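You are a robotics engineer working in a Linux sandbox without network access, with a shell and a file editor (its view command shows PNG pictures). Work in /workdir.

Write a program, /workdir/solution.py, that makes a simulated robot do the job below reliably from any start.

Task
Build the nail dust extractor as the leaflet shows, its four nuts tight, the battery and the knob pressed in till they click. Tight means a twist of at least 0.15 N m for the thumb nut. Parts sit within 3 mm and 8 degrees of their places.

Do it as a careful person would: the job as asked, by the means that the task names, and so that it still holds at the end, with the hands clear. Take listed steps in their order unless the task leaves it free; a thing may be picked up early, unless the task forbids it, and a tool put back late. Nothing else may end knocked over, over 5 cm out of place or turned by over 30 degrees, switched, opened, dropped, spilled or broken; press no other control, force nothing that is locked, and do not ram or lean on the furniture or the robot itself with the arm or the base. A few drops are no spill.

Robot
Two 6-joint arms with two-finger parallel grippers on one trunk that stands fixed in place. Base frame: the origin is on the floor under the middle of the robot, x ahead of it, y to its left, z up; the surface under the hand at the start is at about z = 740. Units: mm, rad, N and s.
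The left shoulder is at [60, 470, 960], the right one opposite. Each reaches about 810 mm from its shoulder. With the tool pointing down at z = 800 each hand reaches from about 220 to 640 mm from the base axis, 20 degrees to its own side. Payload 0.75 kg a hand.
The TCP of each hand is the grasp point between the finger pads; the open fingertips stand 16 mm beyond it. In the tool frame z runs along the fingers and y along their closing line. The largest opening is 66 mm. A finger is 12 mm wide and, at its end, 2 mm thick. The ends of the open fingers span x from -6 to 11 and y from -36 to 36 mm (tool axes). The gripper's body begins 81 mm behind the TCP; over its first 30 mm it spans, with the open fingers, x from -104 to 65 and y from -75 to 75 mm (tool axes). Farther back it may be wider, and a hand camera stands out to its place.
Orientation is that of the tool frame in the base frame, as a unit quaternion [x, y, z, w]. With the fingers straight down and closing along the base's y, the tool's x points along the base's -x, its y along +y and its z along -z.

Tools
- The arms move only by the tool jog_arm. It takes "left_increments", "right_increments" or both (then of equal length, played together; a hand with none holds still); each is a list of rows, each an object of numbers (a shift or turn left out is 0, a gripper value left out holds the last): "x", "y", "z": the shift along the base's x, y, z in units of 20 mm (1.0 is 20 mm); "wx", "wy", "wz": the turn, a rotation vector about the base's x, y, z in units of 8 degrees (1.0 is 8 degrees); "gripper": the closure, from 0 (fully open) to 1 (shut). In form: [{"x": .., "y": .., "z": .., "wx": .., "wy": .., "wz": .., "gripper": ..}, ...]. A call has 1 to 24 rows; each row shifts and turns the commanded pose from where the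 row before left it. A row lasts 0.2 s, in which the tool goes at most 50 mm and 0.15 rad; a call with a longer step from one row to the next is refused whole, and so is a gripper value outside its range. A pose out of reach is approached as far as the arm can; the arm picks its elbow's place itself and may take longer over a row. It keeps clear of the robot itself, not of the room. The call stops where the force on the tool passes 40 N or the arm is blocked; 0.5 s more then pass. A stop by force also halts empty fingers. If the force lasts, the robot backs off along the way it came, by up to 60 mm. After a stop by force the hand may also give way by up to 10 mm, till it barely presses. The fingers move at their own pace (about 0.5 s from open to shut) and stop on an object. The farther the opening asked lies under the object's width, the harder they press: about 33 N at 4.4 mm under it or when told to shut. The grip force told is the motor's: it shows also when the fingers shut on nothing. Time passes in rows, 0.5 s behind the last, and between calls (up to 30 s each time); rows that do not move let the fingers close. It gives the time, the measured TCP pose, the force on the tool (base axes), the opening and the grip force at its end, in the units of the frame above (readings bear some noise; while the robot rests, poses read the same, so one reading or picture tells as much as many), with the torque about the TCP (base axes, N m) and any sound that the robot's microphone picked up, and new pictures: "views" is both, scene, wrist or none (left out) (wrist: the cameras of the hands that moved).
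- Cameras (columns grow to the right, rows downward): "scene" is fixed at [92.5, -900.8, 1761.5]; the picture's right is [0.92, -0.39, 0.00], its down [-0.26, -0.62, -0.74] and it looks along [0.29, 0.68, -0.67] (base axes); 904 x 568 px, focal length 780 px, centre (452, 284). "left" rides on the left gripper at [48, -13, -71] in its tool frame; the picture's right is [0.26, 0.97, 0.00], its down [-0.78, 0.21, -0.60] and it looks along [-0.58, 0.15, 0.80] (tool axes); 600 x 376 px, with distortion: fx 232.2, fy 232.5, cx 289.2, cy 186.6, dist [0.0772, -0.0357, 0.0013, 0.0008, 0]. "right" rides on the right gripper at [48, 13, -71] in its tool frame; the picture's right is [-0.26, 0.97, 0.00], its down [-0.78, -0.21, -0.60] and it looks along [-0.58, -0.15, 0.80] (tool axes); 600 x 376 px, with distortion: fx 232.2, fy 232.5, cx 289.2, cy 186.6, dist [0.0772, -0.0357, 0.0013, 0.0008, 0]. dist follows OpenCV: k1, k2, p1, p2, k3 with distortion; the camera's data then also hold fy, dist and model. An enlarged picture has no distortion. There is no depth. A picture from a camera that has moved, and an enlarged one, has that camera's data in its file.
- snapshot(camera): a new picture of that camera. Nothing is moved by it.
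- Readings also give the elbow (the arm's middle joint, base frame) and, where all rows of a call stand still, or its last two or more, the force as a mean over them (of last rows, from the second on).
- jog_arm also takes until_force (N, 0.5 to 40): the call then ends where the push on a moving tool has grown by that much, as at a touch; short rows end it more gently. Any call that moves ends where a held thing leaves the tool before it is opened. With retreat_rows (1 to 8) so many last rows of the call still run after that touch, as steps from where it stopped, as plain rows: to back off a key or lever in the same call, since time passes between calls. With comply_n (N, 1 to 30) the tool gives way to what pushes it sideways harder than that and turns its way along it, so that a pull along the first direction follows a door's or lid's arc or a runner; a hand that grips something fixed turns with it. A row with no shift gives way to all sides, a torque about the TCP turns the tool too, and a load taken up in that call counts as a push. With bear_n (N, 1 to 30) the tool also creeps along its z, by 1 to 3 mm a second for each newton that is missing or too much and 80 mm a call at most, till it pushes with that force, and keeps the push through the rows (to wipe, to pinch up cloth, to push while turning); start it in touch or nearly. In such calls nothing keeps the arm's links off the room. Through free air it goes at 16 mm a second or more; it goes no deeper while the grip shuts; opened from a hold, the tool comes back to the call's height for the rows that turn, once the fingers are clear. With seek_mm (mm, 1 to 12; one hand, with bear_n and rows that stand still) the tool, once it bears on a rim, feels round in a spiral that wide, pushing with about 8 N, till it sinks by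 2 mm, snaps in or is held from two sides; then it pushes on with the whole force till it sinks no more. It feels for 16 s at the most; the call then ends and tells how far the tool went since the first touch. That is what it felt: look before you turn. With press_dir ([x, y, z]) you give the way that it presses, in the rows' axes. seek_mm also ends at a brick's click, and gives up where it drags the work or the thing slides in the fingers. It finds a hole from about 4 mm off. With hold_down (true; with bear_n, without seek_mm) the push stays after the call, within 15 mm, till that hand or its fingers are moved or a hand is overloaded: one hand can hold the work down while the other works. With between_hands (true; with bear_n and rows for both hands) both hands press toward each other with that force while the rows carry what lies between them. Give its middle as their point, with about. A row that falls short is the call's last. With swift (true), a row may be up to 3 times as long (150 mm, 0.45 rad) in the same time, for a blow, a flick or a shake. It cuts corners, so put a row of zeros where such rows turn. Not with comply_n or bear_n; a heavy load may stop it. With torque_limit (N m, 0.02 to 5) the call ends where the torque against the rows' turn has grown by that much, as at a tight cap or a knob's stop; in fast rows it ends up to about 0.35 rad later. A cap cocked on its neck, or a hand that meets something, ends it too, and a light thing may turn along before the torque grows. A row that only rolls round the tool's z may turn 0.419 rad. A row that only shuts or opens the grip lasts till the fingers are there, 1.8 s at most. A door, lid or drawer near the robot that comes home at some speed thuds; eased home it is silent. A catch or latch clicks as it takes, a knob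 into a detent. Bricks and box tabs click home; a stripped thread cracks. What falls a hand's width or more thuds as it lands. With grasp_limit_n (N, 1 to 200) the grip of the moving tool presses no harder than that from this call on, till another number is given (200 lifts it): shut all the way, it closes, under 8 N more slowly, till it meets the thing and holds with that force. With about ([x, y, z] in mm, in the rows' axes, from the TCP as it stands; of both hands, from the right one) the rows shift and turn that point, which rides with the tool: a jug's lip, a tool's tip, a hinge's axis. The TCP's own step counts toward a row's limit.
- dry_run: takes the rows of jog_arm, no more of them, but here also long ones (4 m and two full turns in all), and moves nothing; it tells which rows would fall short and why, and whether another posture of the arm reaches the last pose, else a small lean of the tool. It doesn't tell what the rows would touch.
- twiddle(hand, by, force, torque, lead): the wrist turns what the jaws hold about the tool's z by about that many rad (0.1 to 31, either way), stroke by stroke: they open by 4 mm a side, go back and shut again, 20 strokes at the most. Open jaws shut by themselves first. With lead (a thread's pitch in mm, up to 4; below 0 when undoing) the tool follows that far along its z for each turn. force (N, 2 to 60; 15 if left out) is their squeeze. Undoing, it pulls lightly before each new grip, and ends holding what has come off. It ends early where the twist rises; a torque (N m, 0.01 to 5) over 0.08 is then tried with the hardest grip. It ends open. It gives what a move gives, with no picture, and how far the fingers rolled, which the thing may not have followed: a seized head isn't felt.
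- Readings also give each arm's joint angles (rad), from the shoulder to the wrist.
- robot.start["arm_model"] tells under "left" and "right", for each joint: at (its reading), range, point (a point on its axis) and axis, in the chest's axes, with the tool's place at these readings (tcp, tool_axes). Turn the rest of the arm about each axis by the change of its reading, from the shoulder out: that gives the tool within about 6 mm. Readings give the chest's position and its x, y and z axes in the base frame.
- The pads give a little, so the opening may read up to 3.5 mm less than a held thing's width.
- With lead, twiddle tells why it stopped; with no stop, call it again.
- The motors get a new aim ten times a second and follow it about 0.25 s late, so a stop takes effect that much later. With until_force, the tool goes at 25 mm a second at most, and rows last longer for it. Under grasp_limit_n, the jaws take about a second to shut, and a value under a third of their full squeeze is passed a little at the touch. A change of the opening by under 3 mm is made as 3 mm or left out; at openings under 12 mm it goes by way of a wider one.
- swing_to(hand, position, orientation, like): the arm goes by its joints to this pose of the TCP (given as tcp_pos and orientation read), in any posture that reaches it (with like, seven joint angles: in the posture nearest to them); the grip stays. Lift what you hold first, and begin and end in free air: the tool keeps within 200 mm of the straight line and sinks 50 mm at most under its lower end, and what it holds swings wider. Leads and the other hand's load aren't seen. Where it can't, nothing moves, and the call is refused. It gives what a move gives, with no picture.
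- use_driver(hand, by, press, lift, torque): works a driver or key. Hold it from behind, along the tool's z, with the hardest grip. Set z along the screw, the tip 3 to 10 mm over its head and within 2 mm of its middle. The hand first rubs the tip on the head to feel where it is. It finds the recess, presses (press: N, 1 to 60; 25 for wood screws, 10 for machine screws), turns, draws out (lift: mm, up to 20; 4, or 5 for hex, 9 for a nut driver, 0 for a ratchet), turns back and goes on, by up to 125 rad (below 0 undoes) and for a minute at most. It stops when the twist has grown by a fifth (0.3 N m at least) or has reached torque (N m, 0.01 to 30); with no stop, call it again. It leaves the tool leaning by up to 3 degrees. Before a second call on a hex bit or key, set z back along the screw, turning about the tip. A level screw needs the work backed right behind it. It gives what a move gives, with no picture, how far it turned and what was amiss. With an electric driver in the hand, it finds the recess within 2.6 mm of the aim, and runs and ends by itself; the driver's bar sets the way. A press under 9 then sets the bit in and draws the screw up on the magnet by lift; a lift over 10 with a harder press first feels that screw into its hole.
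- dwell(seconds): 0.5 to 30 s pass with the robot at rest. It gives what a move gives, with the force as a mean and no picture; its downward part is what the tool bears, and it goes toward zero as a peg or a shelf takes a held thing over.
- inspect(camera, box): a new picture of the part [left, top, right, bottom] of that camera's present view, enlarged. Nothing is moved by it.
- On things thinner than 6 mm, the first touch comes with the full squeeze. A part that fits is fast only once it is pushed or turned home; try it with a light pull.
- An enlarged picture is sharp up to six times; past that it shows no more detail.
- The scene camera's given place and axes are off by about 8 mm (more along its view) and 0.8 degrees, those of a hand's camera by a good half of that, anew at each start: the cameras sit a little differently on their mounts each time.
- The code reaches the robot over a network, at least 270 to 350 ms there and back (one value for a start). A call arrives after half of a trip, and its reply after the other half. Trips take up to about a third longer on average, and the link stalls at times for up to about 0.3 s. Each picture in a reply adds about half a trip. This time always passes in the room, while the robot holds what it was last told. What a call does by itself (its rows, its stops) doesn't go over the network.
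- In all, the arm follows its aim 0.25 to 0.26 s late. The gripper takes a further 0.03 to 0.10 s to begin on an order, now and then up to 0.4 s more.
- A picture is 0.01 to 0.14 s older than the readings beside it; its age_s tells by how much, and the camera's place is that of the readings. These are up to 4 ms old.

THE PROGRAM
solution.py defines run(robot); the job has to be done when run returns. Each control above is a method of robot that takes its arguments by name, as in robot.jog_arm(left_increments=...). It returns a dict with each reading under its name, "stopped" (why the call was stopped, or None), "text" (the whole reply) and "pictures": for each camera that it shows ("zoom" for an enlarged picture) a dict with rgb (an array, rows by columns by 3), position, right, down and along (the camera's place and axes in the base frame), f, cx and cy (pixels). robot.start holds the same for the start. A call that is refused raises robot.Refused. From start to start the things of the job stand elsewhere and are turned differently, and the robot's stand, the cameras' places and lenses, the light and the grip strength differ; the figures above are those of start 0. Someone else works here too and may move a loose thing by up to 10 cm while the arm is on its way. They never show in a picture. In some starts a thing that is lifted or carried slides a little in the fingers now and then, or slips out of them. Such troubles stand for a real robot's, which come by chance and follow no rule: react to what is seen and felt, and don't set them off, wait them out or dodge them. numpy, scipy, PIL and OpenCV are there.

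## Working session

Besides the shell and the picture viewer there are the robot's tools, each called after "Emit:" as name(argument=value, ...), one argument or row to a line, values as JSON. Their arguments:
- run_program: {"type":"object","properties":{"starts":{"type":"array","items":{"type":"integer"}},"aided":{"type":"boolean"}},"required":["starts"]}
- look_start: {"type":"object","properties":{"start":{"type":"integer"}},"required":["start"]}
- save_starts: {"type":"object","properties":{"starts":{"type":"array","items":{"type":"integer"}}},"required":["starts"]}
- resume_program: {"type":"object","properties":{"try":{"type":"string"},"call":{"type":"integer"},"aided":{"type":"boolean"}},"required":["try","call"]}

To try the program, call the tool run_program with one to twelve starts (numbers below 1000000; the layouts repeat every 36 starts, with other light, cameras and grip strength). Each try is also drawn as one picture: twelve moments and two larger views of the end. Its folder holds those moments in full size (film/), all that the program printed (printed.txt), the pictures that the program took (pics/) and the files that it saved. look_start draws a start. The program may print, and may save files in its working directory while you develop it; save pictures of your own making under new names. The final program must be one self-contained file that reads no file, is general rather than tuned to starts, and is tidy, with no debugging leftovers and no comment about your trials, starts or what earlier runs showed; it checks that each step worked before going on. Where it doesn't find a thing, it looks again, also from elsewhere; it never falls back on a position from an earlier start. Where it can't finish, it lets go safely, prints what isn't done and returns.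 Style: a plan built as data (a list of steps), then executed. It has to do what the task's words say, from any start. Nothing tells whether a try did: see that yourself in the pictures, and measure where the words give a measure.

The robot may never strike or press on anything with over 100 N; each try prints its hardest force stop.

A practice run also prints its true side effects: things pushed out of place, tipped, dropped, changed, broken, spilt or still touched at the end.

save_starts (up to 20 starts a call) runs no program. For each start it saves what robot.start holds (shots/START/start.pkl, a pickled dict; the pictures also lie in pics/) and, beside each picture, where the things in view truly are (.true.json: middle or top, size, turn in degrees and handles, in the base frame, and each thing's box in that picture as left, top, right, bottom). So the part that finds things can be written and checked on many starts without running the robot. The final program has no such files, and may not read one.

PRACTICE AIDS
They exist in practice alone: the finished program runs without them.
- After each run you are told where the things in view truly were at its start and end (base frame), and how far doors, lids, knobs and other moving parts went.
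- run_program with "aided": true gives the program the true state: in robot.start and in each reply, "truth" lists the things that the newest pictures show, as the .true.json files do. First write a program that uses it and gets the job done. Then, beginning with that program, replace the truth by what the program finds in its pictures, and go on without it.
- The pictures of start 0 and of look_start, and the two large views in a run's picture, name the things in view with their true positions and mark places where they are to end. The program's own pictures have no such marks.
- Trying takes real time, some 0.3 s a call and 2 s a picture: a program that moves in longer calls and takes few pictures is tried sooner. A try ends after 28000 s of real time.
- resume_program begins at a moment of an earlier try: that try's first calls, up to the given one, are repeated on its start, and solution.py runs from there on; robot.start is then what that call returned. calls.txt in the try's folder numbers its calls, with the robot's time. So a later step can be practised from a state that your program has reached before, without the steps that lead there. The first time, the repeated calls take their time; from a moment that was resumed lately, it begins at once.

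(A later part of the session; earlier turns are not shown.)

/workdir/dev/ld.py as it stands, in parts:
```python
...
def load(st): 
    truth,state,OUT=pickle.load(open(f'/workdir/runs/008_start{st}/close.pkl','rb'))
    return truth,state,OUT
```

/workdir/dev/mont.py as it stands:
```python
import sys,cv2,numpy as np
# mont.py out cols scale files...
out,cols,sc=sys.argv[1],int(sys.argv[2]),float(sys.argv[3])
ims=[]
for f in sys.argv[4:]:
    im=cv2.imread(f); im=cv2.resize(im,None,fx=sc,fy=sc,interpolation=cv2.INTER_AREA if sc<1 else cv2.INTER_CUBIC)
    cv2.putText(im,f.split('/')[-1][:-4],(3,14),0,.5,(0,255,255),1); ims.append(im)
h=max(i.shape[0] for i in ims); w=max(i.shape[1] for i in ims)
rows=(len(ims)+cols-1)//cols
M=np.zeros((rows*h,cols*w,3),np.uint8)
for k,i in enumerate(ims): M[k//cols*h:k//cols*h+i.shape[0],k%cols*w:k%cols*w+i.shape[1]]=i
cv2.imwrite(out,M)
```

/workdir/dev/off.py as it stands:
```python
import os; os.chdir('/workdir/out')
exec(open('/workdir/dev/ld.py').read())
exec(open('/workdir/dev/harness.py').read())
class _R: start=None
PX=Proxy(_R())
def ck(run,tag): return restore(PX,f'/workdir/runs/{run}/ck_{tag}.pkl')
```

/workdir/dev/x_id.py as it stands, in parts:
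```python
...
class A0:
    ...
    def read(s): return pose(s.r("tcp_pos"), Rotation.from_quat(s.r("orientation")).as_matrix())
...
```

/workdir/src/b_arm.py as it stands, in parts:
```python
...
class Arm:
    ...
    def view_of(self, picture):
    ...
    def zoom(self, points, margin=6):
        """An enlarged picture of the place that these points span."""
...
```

```bash
cd /workdir && cat runs/021_start15/log.txt | cut -c1-200 | head -130; python dev/mont.py out/m1.png 4 .6 $(ls runs/021_start15/f_*.jpg | head -12)
```

```text
TAKE nut [289.3  56.  740.2] left lean 0 ->0 cost 0.0 True call 717
      719 z800.7 err [-3.2 -0.4  2.4 -0.1 -0.  -0. ] F [ 0.5 -1.5  3.6] gap 34.7
   fit nut q0.76 144 [ 0.3 -0.1  0.5 -0.  -0.  -0. ]
      721 z775.2 err [-2.2 -1.9  3.4 -0.4 -0.1 -0.1] F [-0.2  0.7  4.2] gap 34.7
      722 z770.2 err [-0.2 -0.3  0.8  0.  -0.8  0.4] F [-1.7  1.8  2.6] gap 34.7
      723 z766.2 err [-0.8  0.3 -0.2  0.3 -0.5 -0.3] F [ 1.8 -2.6  3. ] gap 34.7
      724 z763.2 err [ 0.6  0.2 -0.8  0.6 -0.7  0.4] F [ 0.7 -3.1  3.4] gap 34.7
      725 z761.2 err [ 1.  -0.8  0.6  0.1 -0.8 -0.1] F [-1.7  4.3  2.3] gap 34.7
      726 z761.2 err [ 1.3 -1.2  2.5 -0.1 -0.9 -0.2] F [-4.7  9.8  2.4] gap 34.7
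      727 z761.2 err [-0.2 -0.3  2.7  0.2 -0.5 -0. ] F [-0.1 -1.4  2.7] gap 34.7
      729 z801.2 err [-1.8  4.4 -2.4  1.3  0.  -0. ] F [-1.9  0.1 -5.8] gap 20.5
   fit nut q0.74 98 [ 0.1  0.6 -0.1 -0.5  0.4 -0. ]
  gap 20.5 12.6
      731 z869.3 err [-2.1 -1.2  0.3 -0.1 -0.2 -0.1] F [ 9.3 -5.3 -1.7] gap 20.5
   fit nut q0.77 99 [-0.1 -0.1  0.1 -0.6  0.6  0. ]
      734 z863.2 err [-1.1 -0.8  3.3 -0.2 -0.2  0.2] F [ 2.3 -0.6  3.9] gap 20.5
      735 z858.2 err [-1.  -1.   0.2 -0.1 -0.1 -0.1] F [ 1.  -1.2  3.8] gap 20.5
      736 z854.2 err [-0.1  0.7 -0.1  0.3 -0.3 -0.2] F [ 1.6 -1.3  4.5] gap 20.5
      737 z851.2 err [ 0.1  0.6  0.3  0.3 -0.4 -0.2] F [ 2.3 -0.8  4.7] gap 20.5
      738 z849.2 err [ 0.9  0.2  0.5  0.3 -0.4 -0.2] F [-0.1 -0.7  3.3] gap 20.5
      739 z849.2 err [ 1.  -1.1  2.  -0.2 -0.4  0.2] F [-4.9  3.   0. ] gap 20.5
      740 z849.2 err [ 0.7 -0.2  1.9  0.  -0.4  0.3] F [-2.3  1.3  2.9] gap 20.5
      741 z849.2 err [ 0.5 -0.6  2.   0.  -0.4  0.3] F [-1.7  0.8  2.5] gap 20.5
      742 z848.2 err [ 0.1 -0.1  1.   0.  -0.3  0.3] F [-2.3  1.   3.2] gap 20.5
      743 z847.2 err [ 0.1 -0.1  0.5  0.  -0.3  0.3] F [-2.6  1.7  3.1] gap 20.5
      744 z846.2 err [-0.5 -0.   0.7  0.3 -0.3  0.3] F [-2.3  1.1  3.5] gap 20.5
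      745 z845.2 err [-0.5 -0.  -0.2  0.3 -0.3  0.3] F [0.  0.7 5.9] gap 20.5
      746 z844.2 err [-0.4 -0.3  1.3  0.1 -0.5  0.3] F [-1.5  0.6  3.5] gap 20.5
      747 z843.2 err [-0.1 -0.3  1.6  0.1 -0.6  0.2] F [-2.2  1.6  6. ] gap 20.5
      748 z842.2 err [-0.1 -0.3  0.6  0.1 -0.6  0.2] F [-2.4  2.3  7.8] gap 20.5
   touch 748 z 5.37 err [-0.1 -0.3  0.6  0.1 -0.6  0.2] F [-2.4  2.3  7.8] tq 0.00 lag5 -15 gap 20.5 12.5
CK touch call 749 t 1273.1
   turn 0.4 750 z 4.07 err [-0.8  0.5 -0.2  0.3 -0.  -0.3] F [ 7.6 -5.1 -4.7] tq -0.03 lag5 2 gap 20.5 13.1
   turn 0.8 751 z 3.91 err [-0.7  0.6 -1.3  0.6 -0.   0. ] F [ 5.1 -4.5 -1. ] tq -0.03 lag5 -8 gap 20.5 13.2
   turn 1.2 752 z 3.85 err [-0.5  0.7 -1.4  0.5 -0.1 -0.2] F [ 3.3 -4.  -1.7] tq -0.02 lag5 -3 gap 20.5 12.7
   turn 1.6 753 z 3.59 err [-0.3  1.1 -1.2  0.5 -0.1 -0.4] F [ 1.6 -2.3 -2.2] tq 0.01 lag5 2 gap 20.5 12.4
   open 755 z 5.80 err [-1.8  0.5 -2.2  0.7  0.3 -0.2] F [ 8.  -5.9 -2.7] tq -0.04 lag5 -5 gap 30.6 0.1
   shut 759 z 2.51 err [-3.  -2.7  1.1 -0.1 -0.  -0.3] F [-1.7  3.6  1.7] tq 0.11 lag5 -6 gap 21.2 14.7
   turn 2.0 760 z 2.29 err [-4.4 -1.6 -1.3  0.3  0.4 -0.1] F [2.7 1.8 6.7] tq -0.05 lag5 -5 gap 20.7 12.3
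   turn 2.4 761 z 1.54 err [-3.6  0.1 -0.8  0.2  0.6 -0.1] F [ 8.  -3.9  3.4] tq -0.07 lag5 6 gap 20.2 13.7
   turn 2.8 762 z 1.06 err [-3.4  1.5 -1.   0.6  0.7  0.2] F [ 8.4 -5.5 -6.5] tq -0.01 lag5 -3 gap 20.2 14.2
   turn 3.2 763 z 1.18 err [-2.5  2.4 -1.6  0.8  0.7  0.2] F [ 8.5 -6.4 -5. ] tq -0.01 lag5 -4 gap 20.2 14.7
   turn 3.6 764 z 1.04 err [-1.5  3.5 -1.4  0.9  0.3  0.3] F [ 6.1 -6.6 -3.9] tq 0.01 lag5 -10 gap 20.2 14.6
   turn 4.0 765 z 0.76 err [-0.2  3.6 -1.2  0.7  0.1 -0. ] F [ 3.2 -6.5 -3.1] tq -0.05 lag5 0 gap 20.2 14.4
   turn 4.4 766 z 0.60 err [ 1.4  3.5 -1.3  0.8  0.2  0.1] F [ 5.9 -8.4 -2.3] tq 0.03 lag5 -1 gap 20.2 14.2
   open 768 z 1.01 err [-1.2 -0.7 -0.4  0.8  0.2  0.2] F [ 3.4 -2.2 -5.1] tq 0.07 lag5 -18 gap 30.4 0.1
   shut 772 z 1.12 err [-2.8 -2.2 -0.5 -0.1 -0.2 -0.2] F [-2.9  4.1  3.8] tq 0.05 lag5 -8 gap 21.2 14.3
   turn 4.8 773 z 0.75 err [-3.5 -1.  -1.1 -0.1  0.4  0.3] F [-5.5  5.5  5.7] tq 0.03 lag5 -1 gap 21.2 14.5
   turn 5.2 774 z -0.07 err [-3.3  0.2 -0.7  0.   0.7 -0.3] F [ 9.5 -5.   0.5] tq -0.09 lag5 12 gap 20.7 13.3
   turn 5.6 775 z 0.07 err [-3.5  1.7 -1.6  0.7  0.8 -0.1] F [12.7 -7.5 -5.1] tq -0.03 lag5 2 gap 20.2 14.8
   turn 6.0 776 z 0.30 err [-2.5  2.9 -1.7  0.9  0.6 -0.2] F [ 9.5 -6.9 -4.8] tq 0.01 lag5 1 gap 20.2 14.1
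   turn 6.4 777 z 0.11 err [-1.4  3.7 -1.3  0.7  0.4 -0.1] F [ 9.4 -8.4 -2.9] tq -0.02 lag5 4 gap 20.2 15.0
   turn 6.8 778 z -0.03 err [-0.3  3.8 -1.4  0.9  0.3 -0. ] F [ 5.4 -6.8 -3.8] tq -0.02 lag5 -2 gap 20.2 14.3
   turn 7.2 779 z 0.11 err [ 1.2  3.8 -1.6  0.9  0.2 -0.2] F [ 4.4 -8.1 -2.4] tq 0.02 lag5 2 gap 20.2 14.6
   open 781 z 1.28 err [-0.6  0.9 -1.2  0.7  0.6 -0.2] F [ 5.6 -3.5 -6.3] tq -0.05 lag5 1 gap 30.4 0.1
   shut 785 z -0.00 err [-2.4 -2.   0.1 -0.2 -0.1 -0.3] F [-2.1  2.5  7.1] tq 0.04 lag5 -2 gap 21.2 14.3
   turn 7.6 786 z -0.15 err [-3.3 -1.  -1.4 -0.2  0.3 -0.3] F [-3.5  3.6  7.2] tq -0.11 lag5 10 gap 21.2 13.9
   turn 8.0 787 z -0.26 err [-4.   0.  -1.4  0.3  0.8 -0.2] F [ 9.3 -3.7  0.8] tq -0.13 lag5 6 gap 20.9 13.3
   turn 8.4 788 z 0.24 err [-2.3  1.3 -2.   0.5  0.9  0.3] F [ 5.4 -3.2 -6.3] tq -0.01 lag5 -1 gap 20.2 14.4
   turn 8.8 789 z 0.17 err [-1.9  1.8 -1.4  0.6  0.6  0.2] F [ 9.7 -5.7 -3.9] tq -0.02 lag5 -2 gap 20.2 14.3
   turn 9.2 790 z 0.12 err [-1.3  2.5 -1.5  0.9  0.5  0.2] F [ 7.9 -6.7 -3.3] tq 0.00 lag5 -9 gap 20.2 14.5
   turn 9.6 791 z -0.05 err [-0.3  2.9 -1.3  0.7  0.3 -0. ] F [ 5.4 -6.3 -3.6] tq 0.03 lag5 -0 gap 20.2 14.7
   turn 10.0 792 z 0.12 err [ 0.6  2.6 -1.7  0.9  0.  -0.4] F [ 3.4 -5.6 -4. ] tq -0.05 lag5 -1 gap 20.2 14.5
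   open 794 z 1.00 err [-0.6  0.5 -0.9  0.8  0.2 -0.1] F [ 3.9 -3.6 -3.9] tq -0.06 lag5 -8 gap 30.4 0.2
   shut 798 z -0.01 err [-1.7 -1.2  0.1 -0.3  0.  -0.3] F [-2.6  2.9  3.1] tq -0.01 lag5 3 gap 21.2 14.6
   turn 10.4 799 z -0.16 err [-2.2 -0.6 -1.3 -0.3  0.3  0.1] F [-1.8  3.5 10.2] tq 0.04 lag5 6 gap 21.2 14.8
   turn 10.8 800 z 0.14 err [-2.5  0.  -1.8  0.2  0.6 -0.3] F [ 7.5 -4.   4.3] tq -0.10 lag5 9 gap 21.2 14.2
   turn 11.2 801 z 0.23 err [-2.1  1.  -1.6  0.3  0.8 -0.2] F [ 9.5 -5.2 -4.9] tq -0.10 lag5 9 gap 21.2 14.3
   turn 11.6 802 z 0.05 err [-1.7  1.5 -1.3  0.6  0.9  0.1] F [ 9.  -6.1 -3.8] tq -0.07 lag5 3 gap 21.2 14.1
   turn 12.0 803 z 0.42 err [-1.   2.3 -1.9  0.9  0.5  0.3] F [ 7.4 -5.7 -4.4] tq 0.05 lag5 -10 gap 20.9 14.7
   turn 12.4 804 z 0.06 err [-0.2  2.7 -1.1  0.7  0.2 -0. ] F [ 6.3 -6.6 -3.4] tq -0.00 lag5 -3 gap 20.9 14.7
   turn 12.8 805 z 0.02 err [ 0.6  2.4 -1.5  1.   0.1 -0.2] F [ 4.1 -5.3 -2.8] tq -0.03 lag5 -5 gap 20.9 14.4
   open 807 z 0.50 err [-0.1  1.5 -0.5  0.8  0.2  0.1] F [ 4.5 -3.2 -4.2] tq -0.00 lag5 -8 gap 29.9 0.0
   shut 811 z 0.09 err [-2.1 -1.5 -0.1 -0.3 -0.1 -0.2] F [-4.4  3.3  2.2] tq 0.06 lag5 -0 gap 20.2 14.9
   turn 13.2 812 z 0.22 err [-2.5 -0.7 -1.6 -0.4  0.4  0.3] F [-2.3  4.2  6.7] tq -0.00 lag5 7 gap 20.2 14.6
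   turn 13.6 813 z 0.02 err [-2.8  0.3 -1.3  0.   0.7 -0. ] F [ 9.  -4.3 -0.6] tq -0.01 lag5 9 gap 20.2 14.5
   turn 14.0 814 z 0.33 err [-2.4  1.1 -1.8  0.3  0.8  0.1] F [ 6.8 -4.5 -8.3] tq -0.01 lag5 4 gap 20.2 14.1
   turn 14.4 815 z 0.06 err [-2.1  2.3 -1.2  0.5  0.7  0.2] F [10.8 -7.2 -4.7] tq -0.01 lag5 1 gap 20.2 14.5
   turn 14.8 816 z 0.20 err [-1.3  2.5 -1.6  0.7  0.6 -0.1] F [ 8.3 -5.9 -3. ] tq -0.08 lag5 4 gap 20.2 14.3
   turn 15.2 817 z 0.15 err [-0.2  2.9 -1.4  0.8  0.6 -0. ] F [ 7.5 -7.1 -2.6] tq 0.01 lag5 1 gap 20.2 14.1
   turn 15.6 818 z 0.11 err [ 0.7  2.8 -1.5  0.8  0.1  0.1] F [ 3.5 -6.3 -2.9] tq -0.02 lag5 -7 gap 20.2 14.5
   open 820 z 1.19 err [-0.5  1.1 -1.1  0.6  0.3  0.2] F [ 3.2 -2.9 -5.8] tq -0.03 lag5 -7 gap 30.4 0.0
   shut 824 z -0.02 err [-1.9 -1.1  0.1 -0.4 -0.  -0.1] F [-3.   3.4  3.6] tq 0.02 lag5 1 gap 21.2 14.6
   turn 16.0 825 z -0.06 err [-2.7 -0.8 -1.5 -0.3  0.3  0. ] F [-1.7  2.1  8.2] tq -0.03 lag5 7 gap 21.2 13.9
   turn 16.4 826 z 0.21 err [-4.1  0.5 -1.8  0.1  1.1 -0.2] F [ 9.9 -2.5 -2.3] tq -0.08 lag5 16 gap 20.5 14.0
   turn 16.8 827 z 0.32 err [-3.7  2.  -1.6  0.3  1.  -0.1] F [11.3 -6.4 -3.9] tq -0.01 lag5 13 gap 20.2 13.9
   turn 17.2 828 z 0.35 err [-2.4  3.  -1.5  0.8  1.3  0.2] F [10.5 -6.5 -5.2] tq 0.02 lag5 5 gap 20.2 13.8
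   turn 17.6 829 z 0.10 err [-1.4  3.5 -1.2  0.8  0.8  0.1] F [ 9.2 -7.6 -3.8] tq -0.06 lag5 2 gap 20.2 13.9
   turn 18.0 830 z 0.15 err [-0.3  4.  -1.5  0.7  0.3 -0.2] F [ 6.6 -8.  -3.3] tq -0.01 lag5 5 gap 20.2 13.5
   turn 18.4 831 z 0.12 err [ 1.1  3.9 -1.5  1.   0.1 -0.2] F [-0.1 -3.6 -4.6] tq -0.01 lag5 -1 gap 20.2 14.1
   open 833 z 0.80 err [-0.2  1.4 -0.7  0.8  0.2 -0.1] F [ 2.5 -2.5 -5.3] tq -0.07 lag5 -5 gap 30.4 0.1
   shut 837 z 0.58 err [-1.8 -1.1 -0.5 -0.5 -0.1 -0.1] F [-2.9  2.9  4.5] tq 0.04 lag5 3 gap 21.4 12.9
   turn 18.8 838 z 0.03 err [-2.6 -0.3 -0.9 -0.4  0.4  0.3] F [-2.2  2.7  8.8] tq -0.05 lag5 8 gap 21.4 13.8
   turn 19.2 839 z 0.21 err [-4.5  0.6 -1.7  0.2  1.2 -0. ] F [11.1 -5.1  1.8] tq -0.06 lag5 12 gap 20.5 13.4
   turn 19.6 840 z 0.43 err [-3.2  1.7 -1.7  0.4  1.1  0.1] F [13.7 -8.  -6.2] tq 0.00 lag5 7 gap 20.2 13.3
   turn 20.0 841 z 0.54 err [-2.4  2.8 -1.6  0.6  1.2  0.2] F [ 9.8 -6.7 -4.8] tq 0.02 lag5 6 gap 20.5 13.4
   turn 20.4 842 z 0.40 err [-1.4  3.3 -1.4  0.8  0.7  0.5] F [11.4 -8.5 -6.6] tq -0.00 lag5 -6 gap 20.5 13.7
   turn 20.8 843 z 0.38 err [-0.1  3.7 -1.5  1.1  0.4  0.3] F [ 8.3 -7.9 -6.2] tq -0.04 lag5 -12 gap 20.5 13.7
   turn 21.2 844 z 0.32 err [ 0.8  3.6 -1.4  0.9  0.2  0. ] F [ 4.5 -6.4 -3.1] tq 0.02 lag5 -4 gap 20.5 13.7
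   open 846 z 0.93 err [-0.3  1.1 -0.6  1.   0.1  0.1] F [ 1.4 -1.6 -5.5] tq 0.02 lag5 -16 gap 30.4 0.1
   shut 850 z 0.07 err [-0.8 -0.1  0.2 -0.5  0.  -0.1] F [-2.7  2.4  2.5] tq 0.03 lag5 8 gap 21.2 13.8
   turn 21.6 851 z 0.12 err [-1.5 -0.4 -1.6 -0.5  0.2  0.3] F [-2.4  3.2  8.7] tq -0.04 lag5 9 gap 21.2 13.6
   turn 22.0 852 z 0.11 err [-3.5  0.5 -1.5 -0.1  0.9 -0. ] F [10.2 -4.1  0.1] tq -0.09 lag5 14 gap 20.5 14.0
   turn 22.4 853 z 0.11 err [-3.   1.7 -1.5  0.2  1.   0.3] F [10.5 -6.7 -4.6] tq -0.02 lag5 8 gap 20.5 14.0
   turn 22.8 854 z 0.37 err [-2.4  2.6 -1.8  0.7  0.8  0.3] F [10.7 -6.3 -4.6] tq 0.03 lag5 -3 gap 20.2 14.2
   turn 23.2 855 z 0.32 err [-1.2  3.  -1.4  1.   0.8  0.5] F [10.4 -7.4 -5.5] tq 0.01 lag5 -9 gap 20.2 13.2
   turn 23.6 856 z 0.19 err [-0.3  3.2 -1.4  1.2  0.5  0.2] F [ 4.4 -5.2 -5.3] tq 0.02 lag5 -13 gap 20.5 13.8
   turn 24.0 857 z 0.33 err [ 0.6  3.2 -1.6  1.   0.1  0. ] F [ 4.  -6.4 -3.1] tq -0.01 lag5 -8 gap 20.5 13.8
   open 859 z 1.31 err [-0.4  1.3 -1.   0.9  0.3  0.3] F [ 3.1 -3.2 -5.5] tq 0.03 lag5 -13 gap 30.4 0.0
   shut 863 z 1.07 err [-0.3  0.3 -0.7 -0.5  0.   0.1] F [-3.   3.2  4.6] tq -0.01 lag5 7 gap 21.2 14.6
   turn 24.4 864 z 0.90 err [-0.6  0.2 -1.3 -0.7  0.2  0.1] F [-6.4  4.2  6.8] tq -0.07 lag5 17 gap 21.2 15.2
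   turn 24.8 865 z 0.10 err [-2.1  0.2 -0.7 -0.2  0.7  0.1] F [ 7.8 -2.1  2.7] tq -0.09 lag5 13 gap 20.7 13.8
   turn 25.2 866 z 0.31 err [-2.5  1.3 -1.7  0.1  0.9  0.1] F [11.4 -5.7 -7.5] tq 0.01 lag5 11 gap 20.2 14.5
   turn 25.6 867 z 0.14 err [-2.1  2.2 -1.3  0.6  1.1  0.4] F [ 9.7 -7.1 -5.9] tq 0.02 lag5 1 gap 20.2 14.5
   turn 26.0 868 z 0.29 err [-1.3  2.8 -1.6  0.9  1.   0.3] F [ 7.2 -4.4 -5. ] tq 0.03 lag5 -1 gap 20.2 14.7
   turn 26.4 869 z 0.28 err [-0.4  3.1 -1.5  1.2  0.6  0.3] F [ 4.9 -5.  -6.9] tq 0.01 lag5 -12 gap 20.2 14.7
   turn 26.8 870 z 0.15 err [ 0.6  2.8 -1.4  1.4  0.4  0. ] F [ 8.4 -7.4 -2.3] tq -0.10 lag5 -14 gap 20.2 14.3
   open 872 z 0.93 err [-0.9  0.8 -0.8  1.3  0.6  0.3] F [ 3.4 -2.6 -4.9] tq 0.04 lag5 -21 gap 30.4 0.2
   shut 876 z 0.77 err [-1.8 -0.7 -0.6 -0.6 -0.1  0.1] F [-2.   2.7  2.8] tq 0.02 lag5 2 gap 21.2 14.4
   turn 27.2 877 z 0.71 err [-2.5 -0.2 -1.4 -0.6  0.3  0.1] F [-3.6  4.7  8.5] tq -0.00 lag5 14 gap 21.2 14.8
   turn 27.6 878 z 0.10 err [-2.6  0.7 -0.9 -0.1  0.9  0.3] F [ 8.8 -4.2  2.2] tq -0.10 lag5 10 gap 21.2 14.5
   turn 28.0 879 z 0.39 err [-2.7  1.6 -1.8  0.1  1.2  0.3] F [ 3.3 -0.5 -6.8] tq 0.03 lag5 12 gap 21.2 13.4
   turn 28.4 880 z 0.37 err [-2.2  2.3 -1.5  0.7  0.9  0.6] F [ 9.4 -7.6 -5.9] tq -0.01 lag5 -7 gap 21.2 14.3
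   turn 28.8 881 z 0.20 err [-1.1  2.8 -1.3  1.   1.1  0.1] F [ 9.7 -6.9 -5.2] tq -0.08 lag5 0 gap 21.2 14.2
   turn 29.2 882 z 0.37 err [-0.6  3.1 -1.7  1.   0.4  0.3] F [ 6.5 -6.  -3.4] tq 0.01 lag5 -10 gap 21.2 14.0
   turn 29.6 883 z 0.24 err [ 0.3  2.6 -1.4  1.3  0.3  0.3] F [ 6.  -6.7 -3.4] tq -0.02 lag5 -18 gap 21.2 13.8
   open 885 z 1.12 err [-0.2  1.8 -0.9  1.2  0.5  0.7] F [ 5.  -3.  -4.8] tq -0.03 lag5 -23 gap 30.1 0.1
   shut 889 z 0.06 err [-1.7 -0.6  0.2 -0.6 -0.  -0.1] F [ 2.3 -0.1  6.6] tq 0.01 lag5 8 gap 20.5 14.0
   turn 30.0 890 z 0.01 err [-2.  -0.2 -1.4 -0.6  0.3  0.4] F [-3.8  3.8  5.8] tq 0.00 lag5 11 gap 20.5 14.3
   turn 30.4 891 z 0.09 err [-2.3  0.3 -1.6 -0.3  0.8  0.4] F [ 8.9 -4.2  2.3] tq -0.08 lag5 10 gap 20.5 13.8
```

View /workdir/out/m1.png

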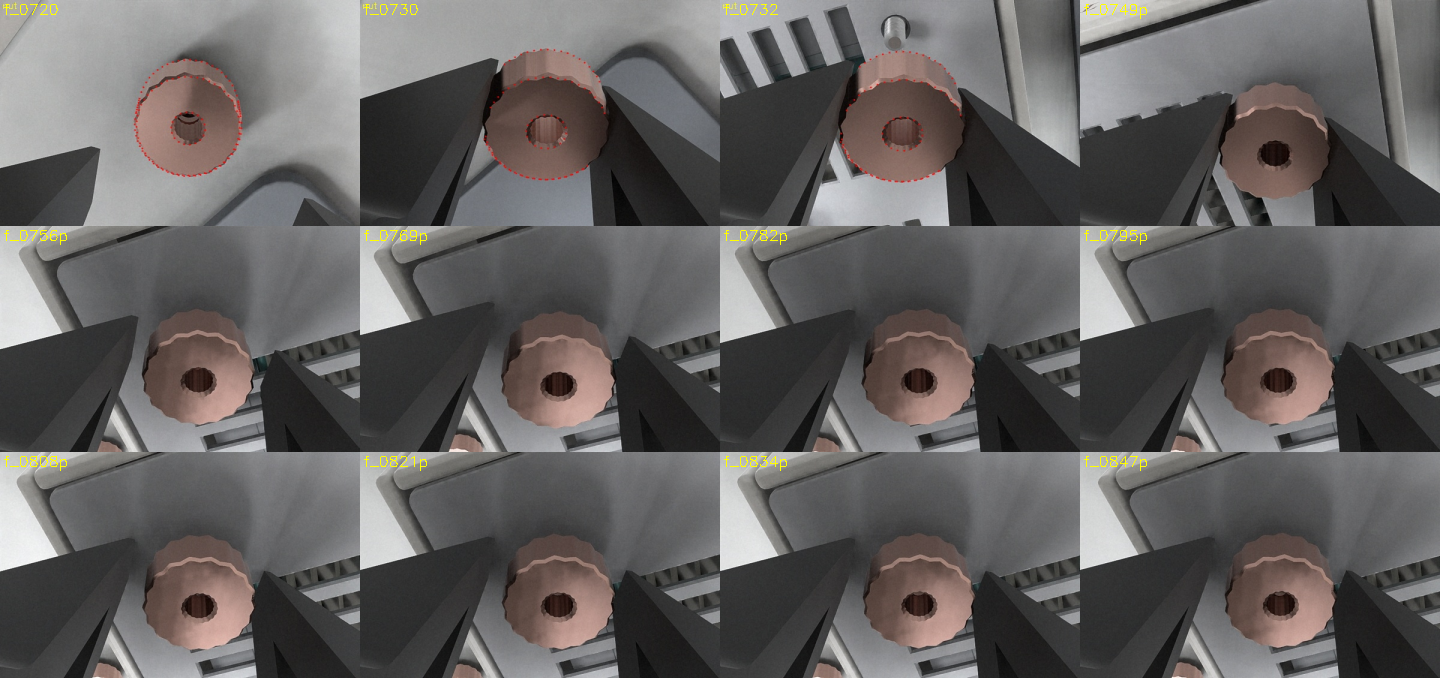

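```bash
cd /workdir && cat >> dev/off.py <<'EOF'
import json
def pic(path):
    d=json.load(open(path+'.json')); d['rgb']=cv2.imread(path+'.png')[...,::-1].copy(); return d
EOF
cat > dev/n1.py <<'EOF'
exec(open('/workdir/dev/off.py').read())
np.set_printoptions(precision=2)
w=ck('021_start15','touch'); b=w.bench; arm=b.arms[0]; arm.load=None; arm.reply['left_finger_gap']=30
ims=[]
for f in sorted(glob.glob('/workdir/runs/021_start15/pics/*zoom.png'))[3:]:
    d=pic(f[:-4]); 
    print(list(d.keys())) if not ims else 0
    v=arm.view_of(d) if 0 else None
    ims.append(f)
print(ims)
print(json.load(open(ims[0][:-4]+'.json')))
EOF
python dev/n1.py
```

```text
['position', 'right', 'down', 'along', 'f', 'cx', 'cy', 'age_s', 'rgb']
['/workdir/runs/021_start15/pics/812_zoom.png', '/workdir/runs/021_start15/pics/819_zoom.png', '/workdir/runs/021_start15/pics/833_zoom.png', '/workdir/runs/021_start15/pics/846_zoom.png', '/workdir/runs/021_start15/pics/859_zoom.png', '/workdir/runs/021_start15/pics/873_zoom.png', '/workdir/runs/021_start15/pics/886_zoom.png', '/workdir/runs/021_start15/pics/899_zoom.png', '/workdir/runs/021_start15/pics/913_zoom.png', '/workdir/runs/021_start15/pics/926_zoom.png', '/workdir/runs/021_start15/pics/939_zoom.png', '/workdir/runs/021_start15/pics/952_zoom.png', '/workdir/runs/021_start15/pics/966_zoom.png', '/workdir/runs/021_start15/pics/971_zoom.png']
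{'position': [337.4, 287.1, 910.4], 'right': [0.2778, 0.9594, 0.0483], 'down': [0.7625, -0.2509, 0.5964], 'along': [0.5843, -0.1289, -0.8013], 'f': 724.9, 'cx': 328.2, 'cy': 306.9, 'age_s': 0.029}
```

```bash
cd /workdir && ls && ls src dev && wc -l src/*.py dev/*.py
```

```text
dev
old
out
pics
runs
shots
solution.py
src
start0
dev:
base0.py
build.py
c1.py
c2.py
c3.py
c4.py
cl.py
col.py
f3.py
fr.py
fr2.py
g1.py
g2.py
harness.py
i1.py
i2.py
k1.py
k2.py
l2.py
lay.py
ld.py
m1.py
m2.py
m3.py
m4.py
m5.py
m6.py
m7.py
mont.py
n1.py
off.py
p1.py
pf.py
plot.py
rect.py
s1.py
s2.py
s3.py
s4.py
s5.py
tri.py
v1.py
vis0.py
w1.py
w2.py
w3.py
x_close.py
x_id.py
x_put.py
x_survey.py
x_t1.py
x_t2.py
x_t3.py
x_t4.py

src:
a_geometry.py
b_arm.py
c_vision.py
d_parts.py
e_calibration.py
f_bench.py
g_survey.py
h_finder.py
i_planner.py
j_worker.py
   165 src/a_geometry.py
   250 src/b_arm.py
   298 src/c_vision.py
   193 src/d_parts.py
    70 src/e_calibration.py
   124 src/f_bench.py
   130 src/g_survey.py
   146 src/h_finder.py
   160 src/i_planner.py
    85 src/j_worker.py
    49 dev/base0.py
     4 dev/build.py
    20 dev/c1.py
    26 dev/c2.py
    38 dev/c3.py
    15 dev/c4.py
     6 dev/cl.py
    12 dev/col.py
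    11 dev/f3.py
    15 dev/fr.py
     9 dev/fr2.py
    13 dev/g1.py
    10 dev/g2.py
    68 dev/harness.py
    12 dev/i1.py
    20 dev/i2.py
    13 dev/k1.py
    10 dev/k2.py
    10 dev/l2.py
    25 dev/lay.py
    31 dev/ld.py
     9 dev/m1.py
    38 dev/m2.py
    20 dev/m3.py
    42 dev/m4.py
    17 dev/m5.py
    57 dev/m6.py
    59 dev/m7.py
    12 dev/mont.py
    11 dev/n1.py
     9 dev/off.py
    36 dev/p1.py
    36 dev/pf.py
    22 dev/plot.py
    18 dev/rect.py
    10 dev/s1.py
    23 dev/s2.py
    10 dev/s3.py
    15 dev/s4.py
    13 dev/s5.py
    26 dev/tri.py
     8 dev/v1.py
   105 dev/vis0.py
    15 dev/w1.py
     9 dev/w2.py
     6 dev/w3.py
    94 dev/x_close.py
    46 dev/x_id.py
    18 dev/x_put.py
    25 dev/x_survey.py
    26 dev/x_t1.py
    26 dev/x_t2.py
    18 dev/x_t3.py
    24 dev/x_t4.py
  2941 total
```

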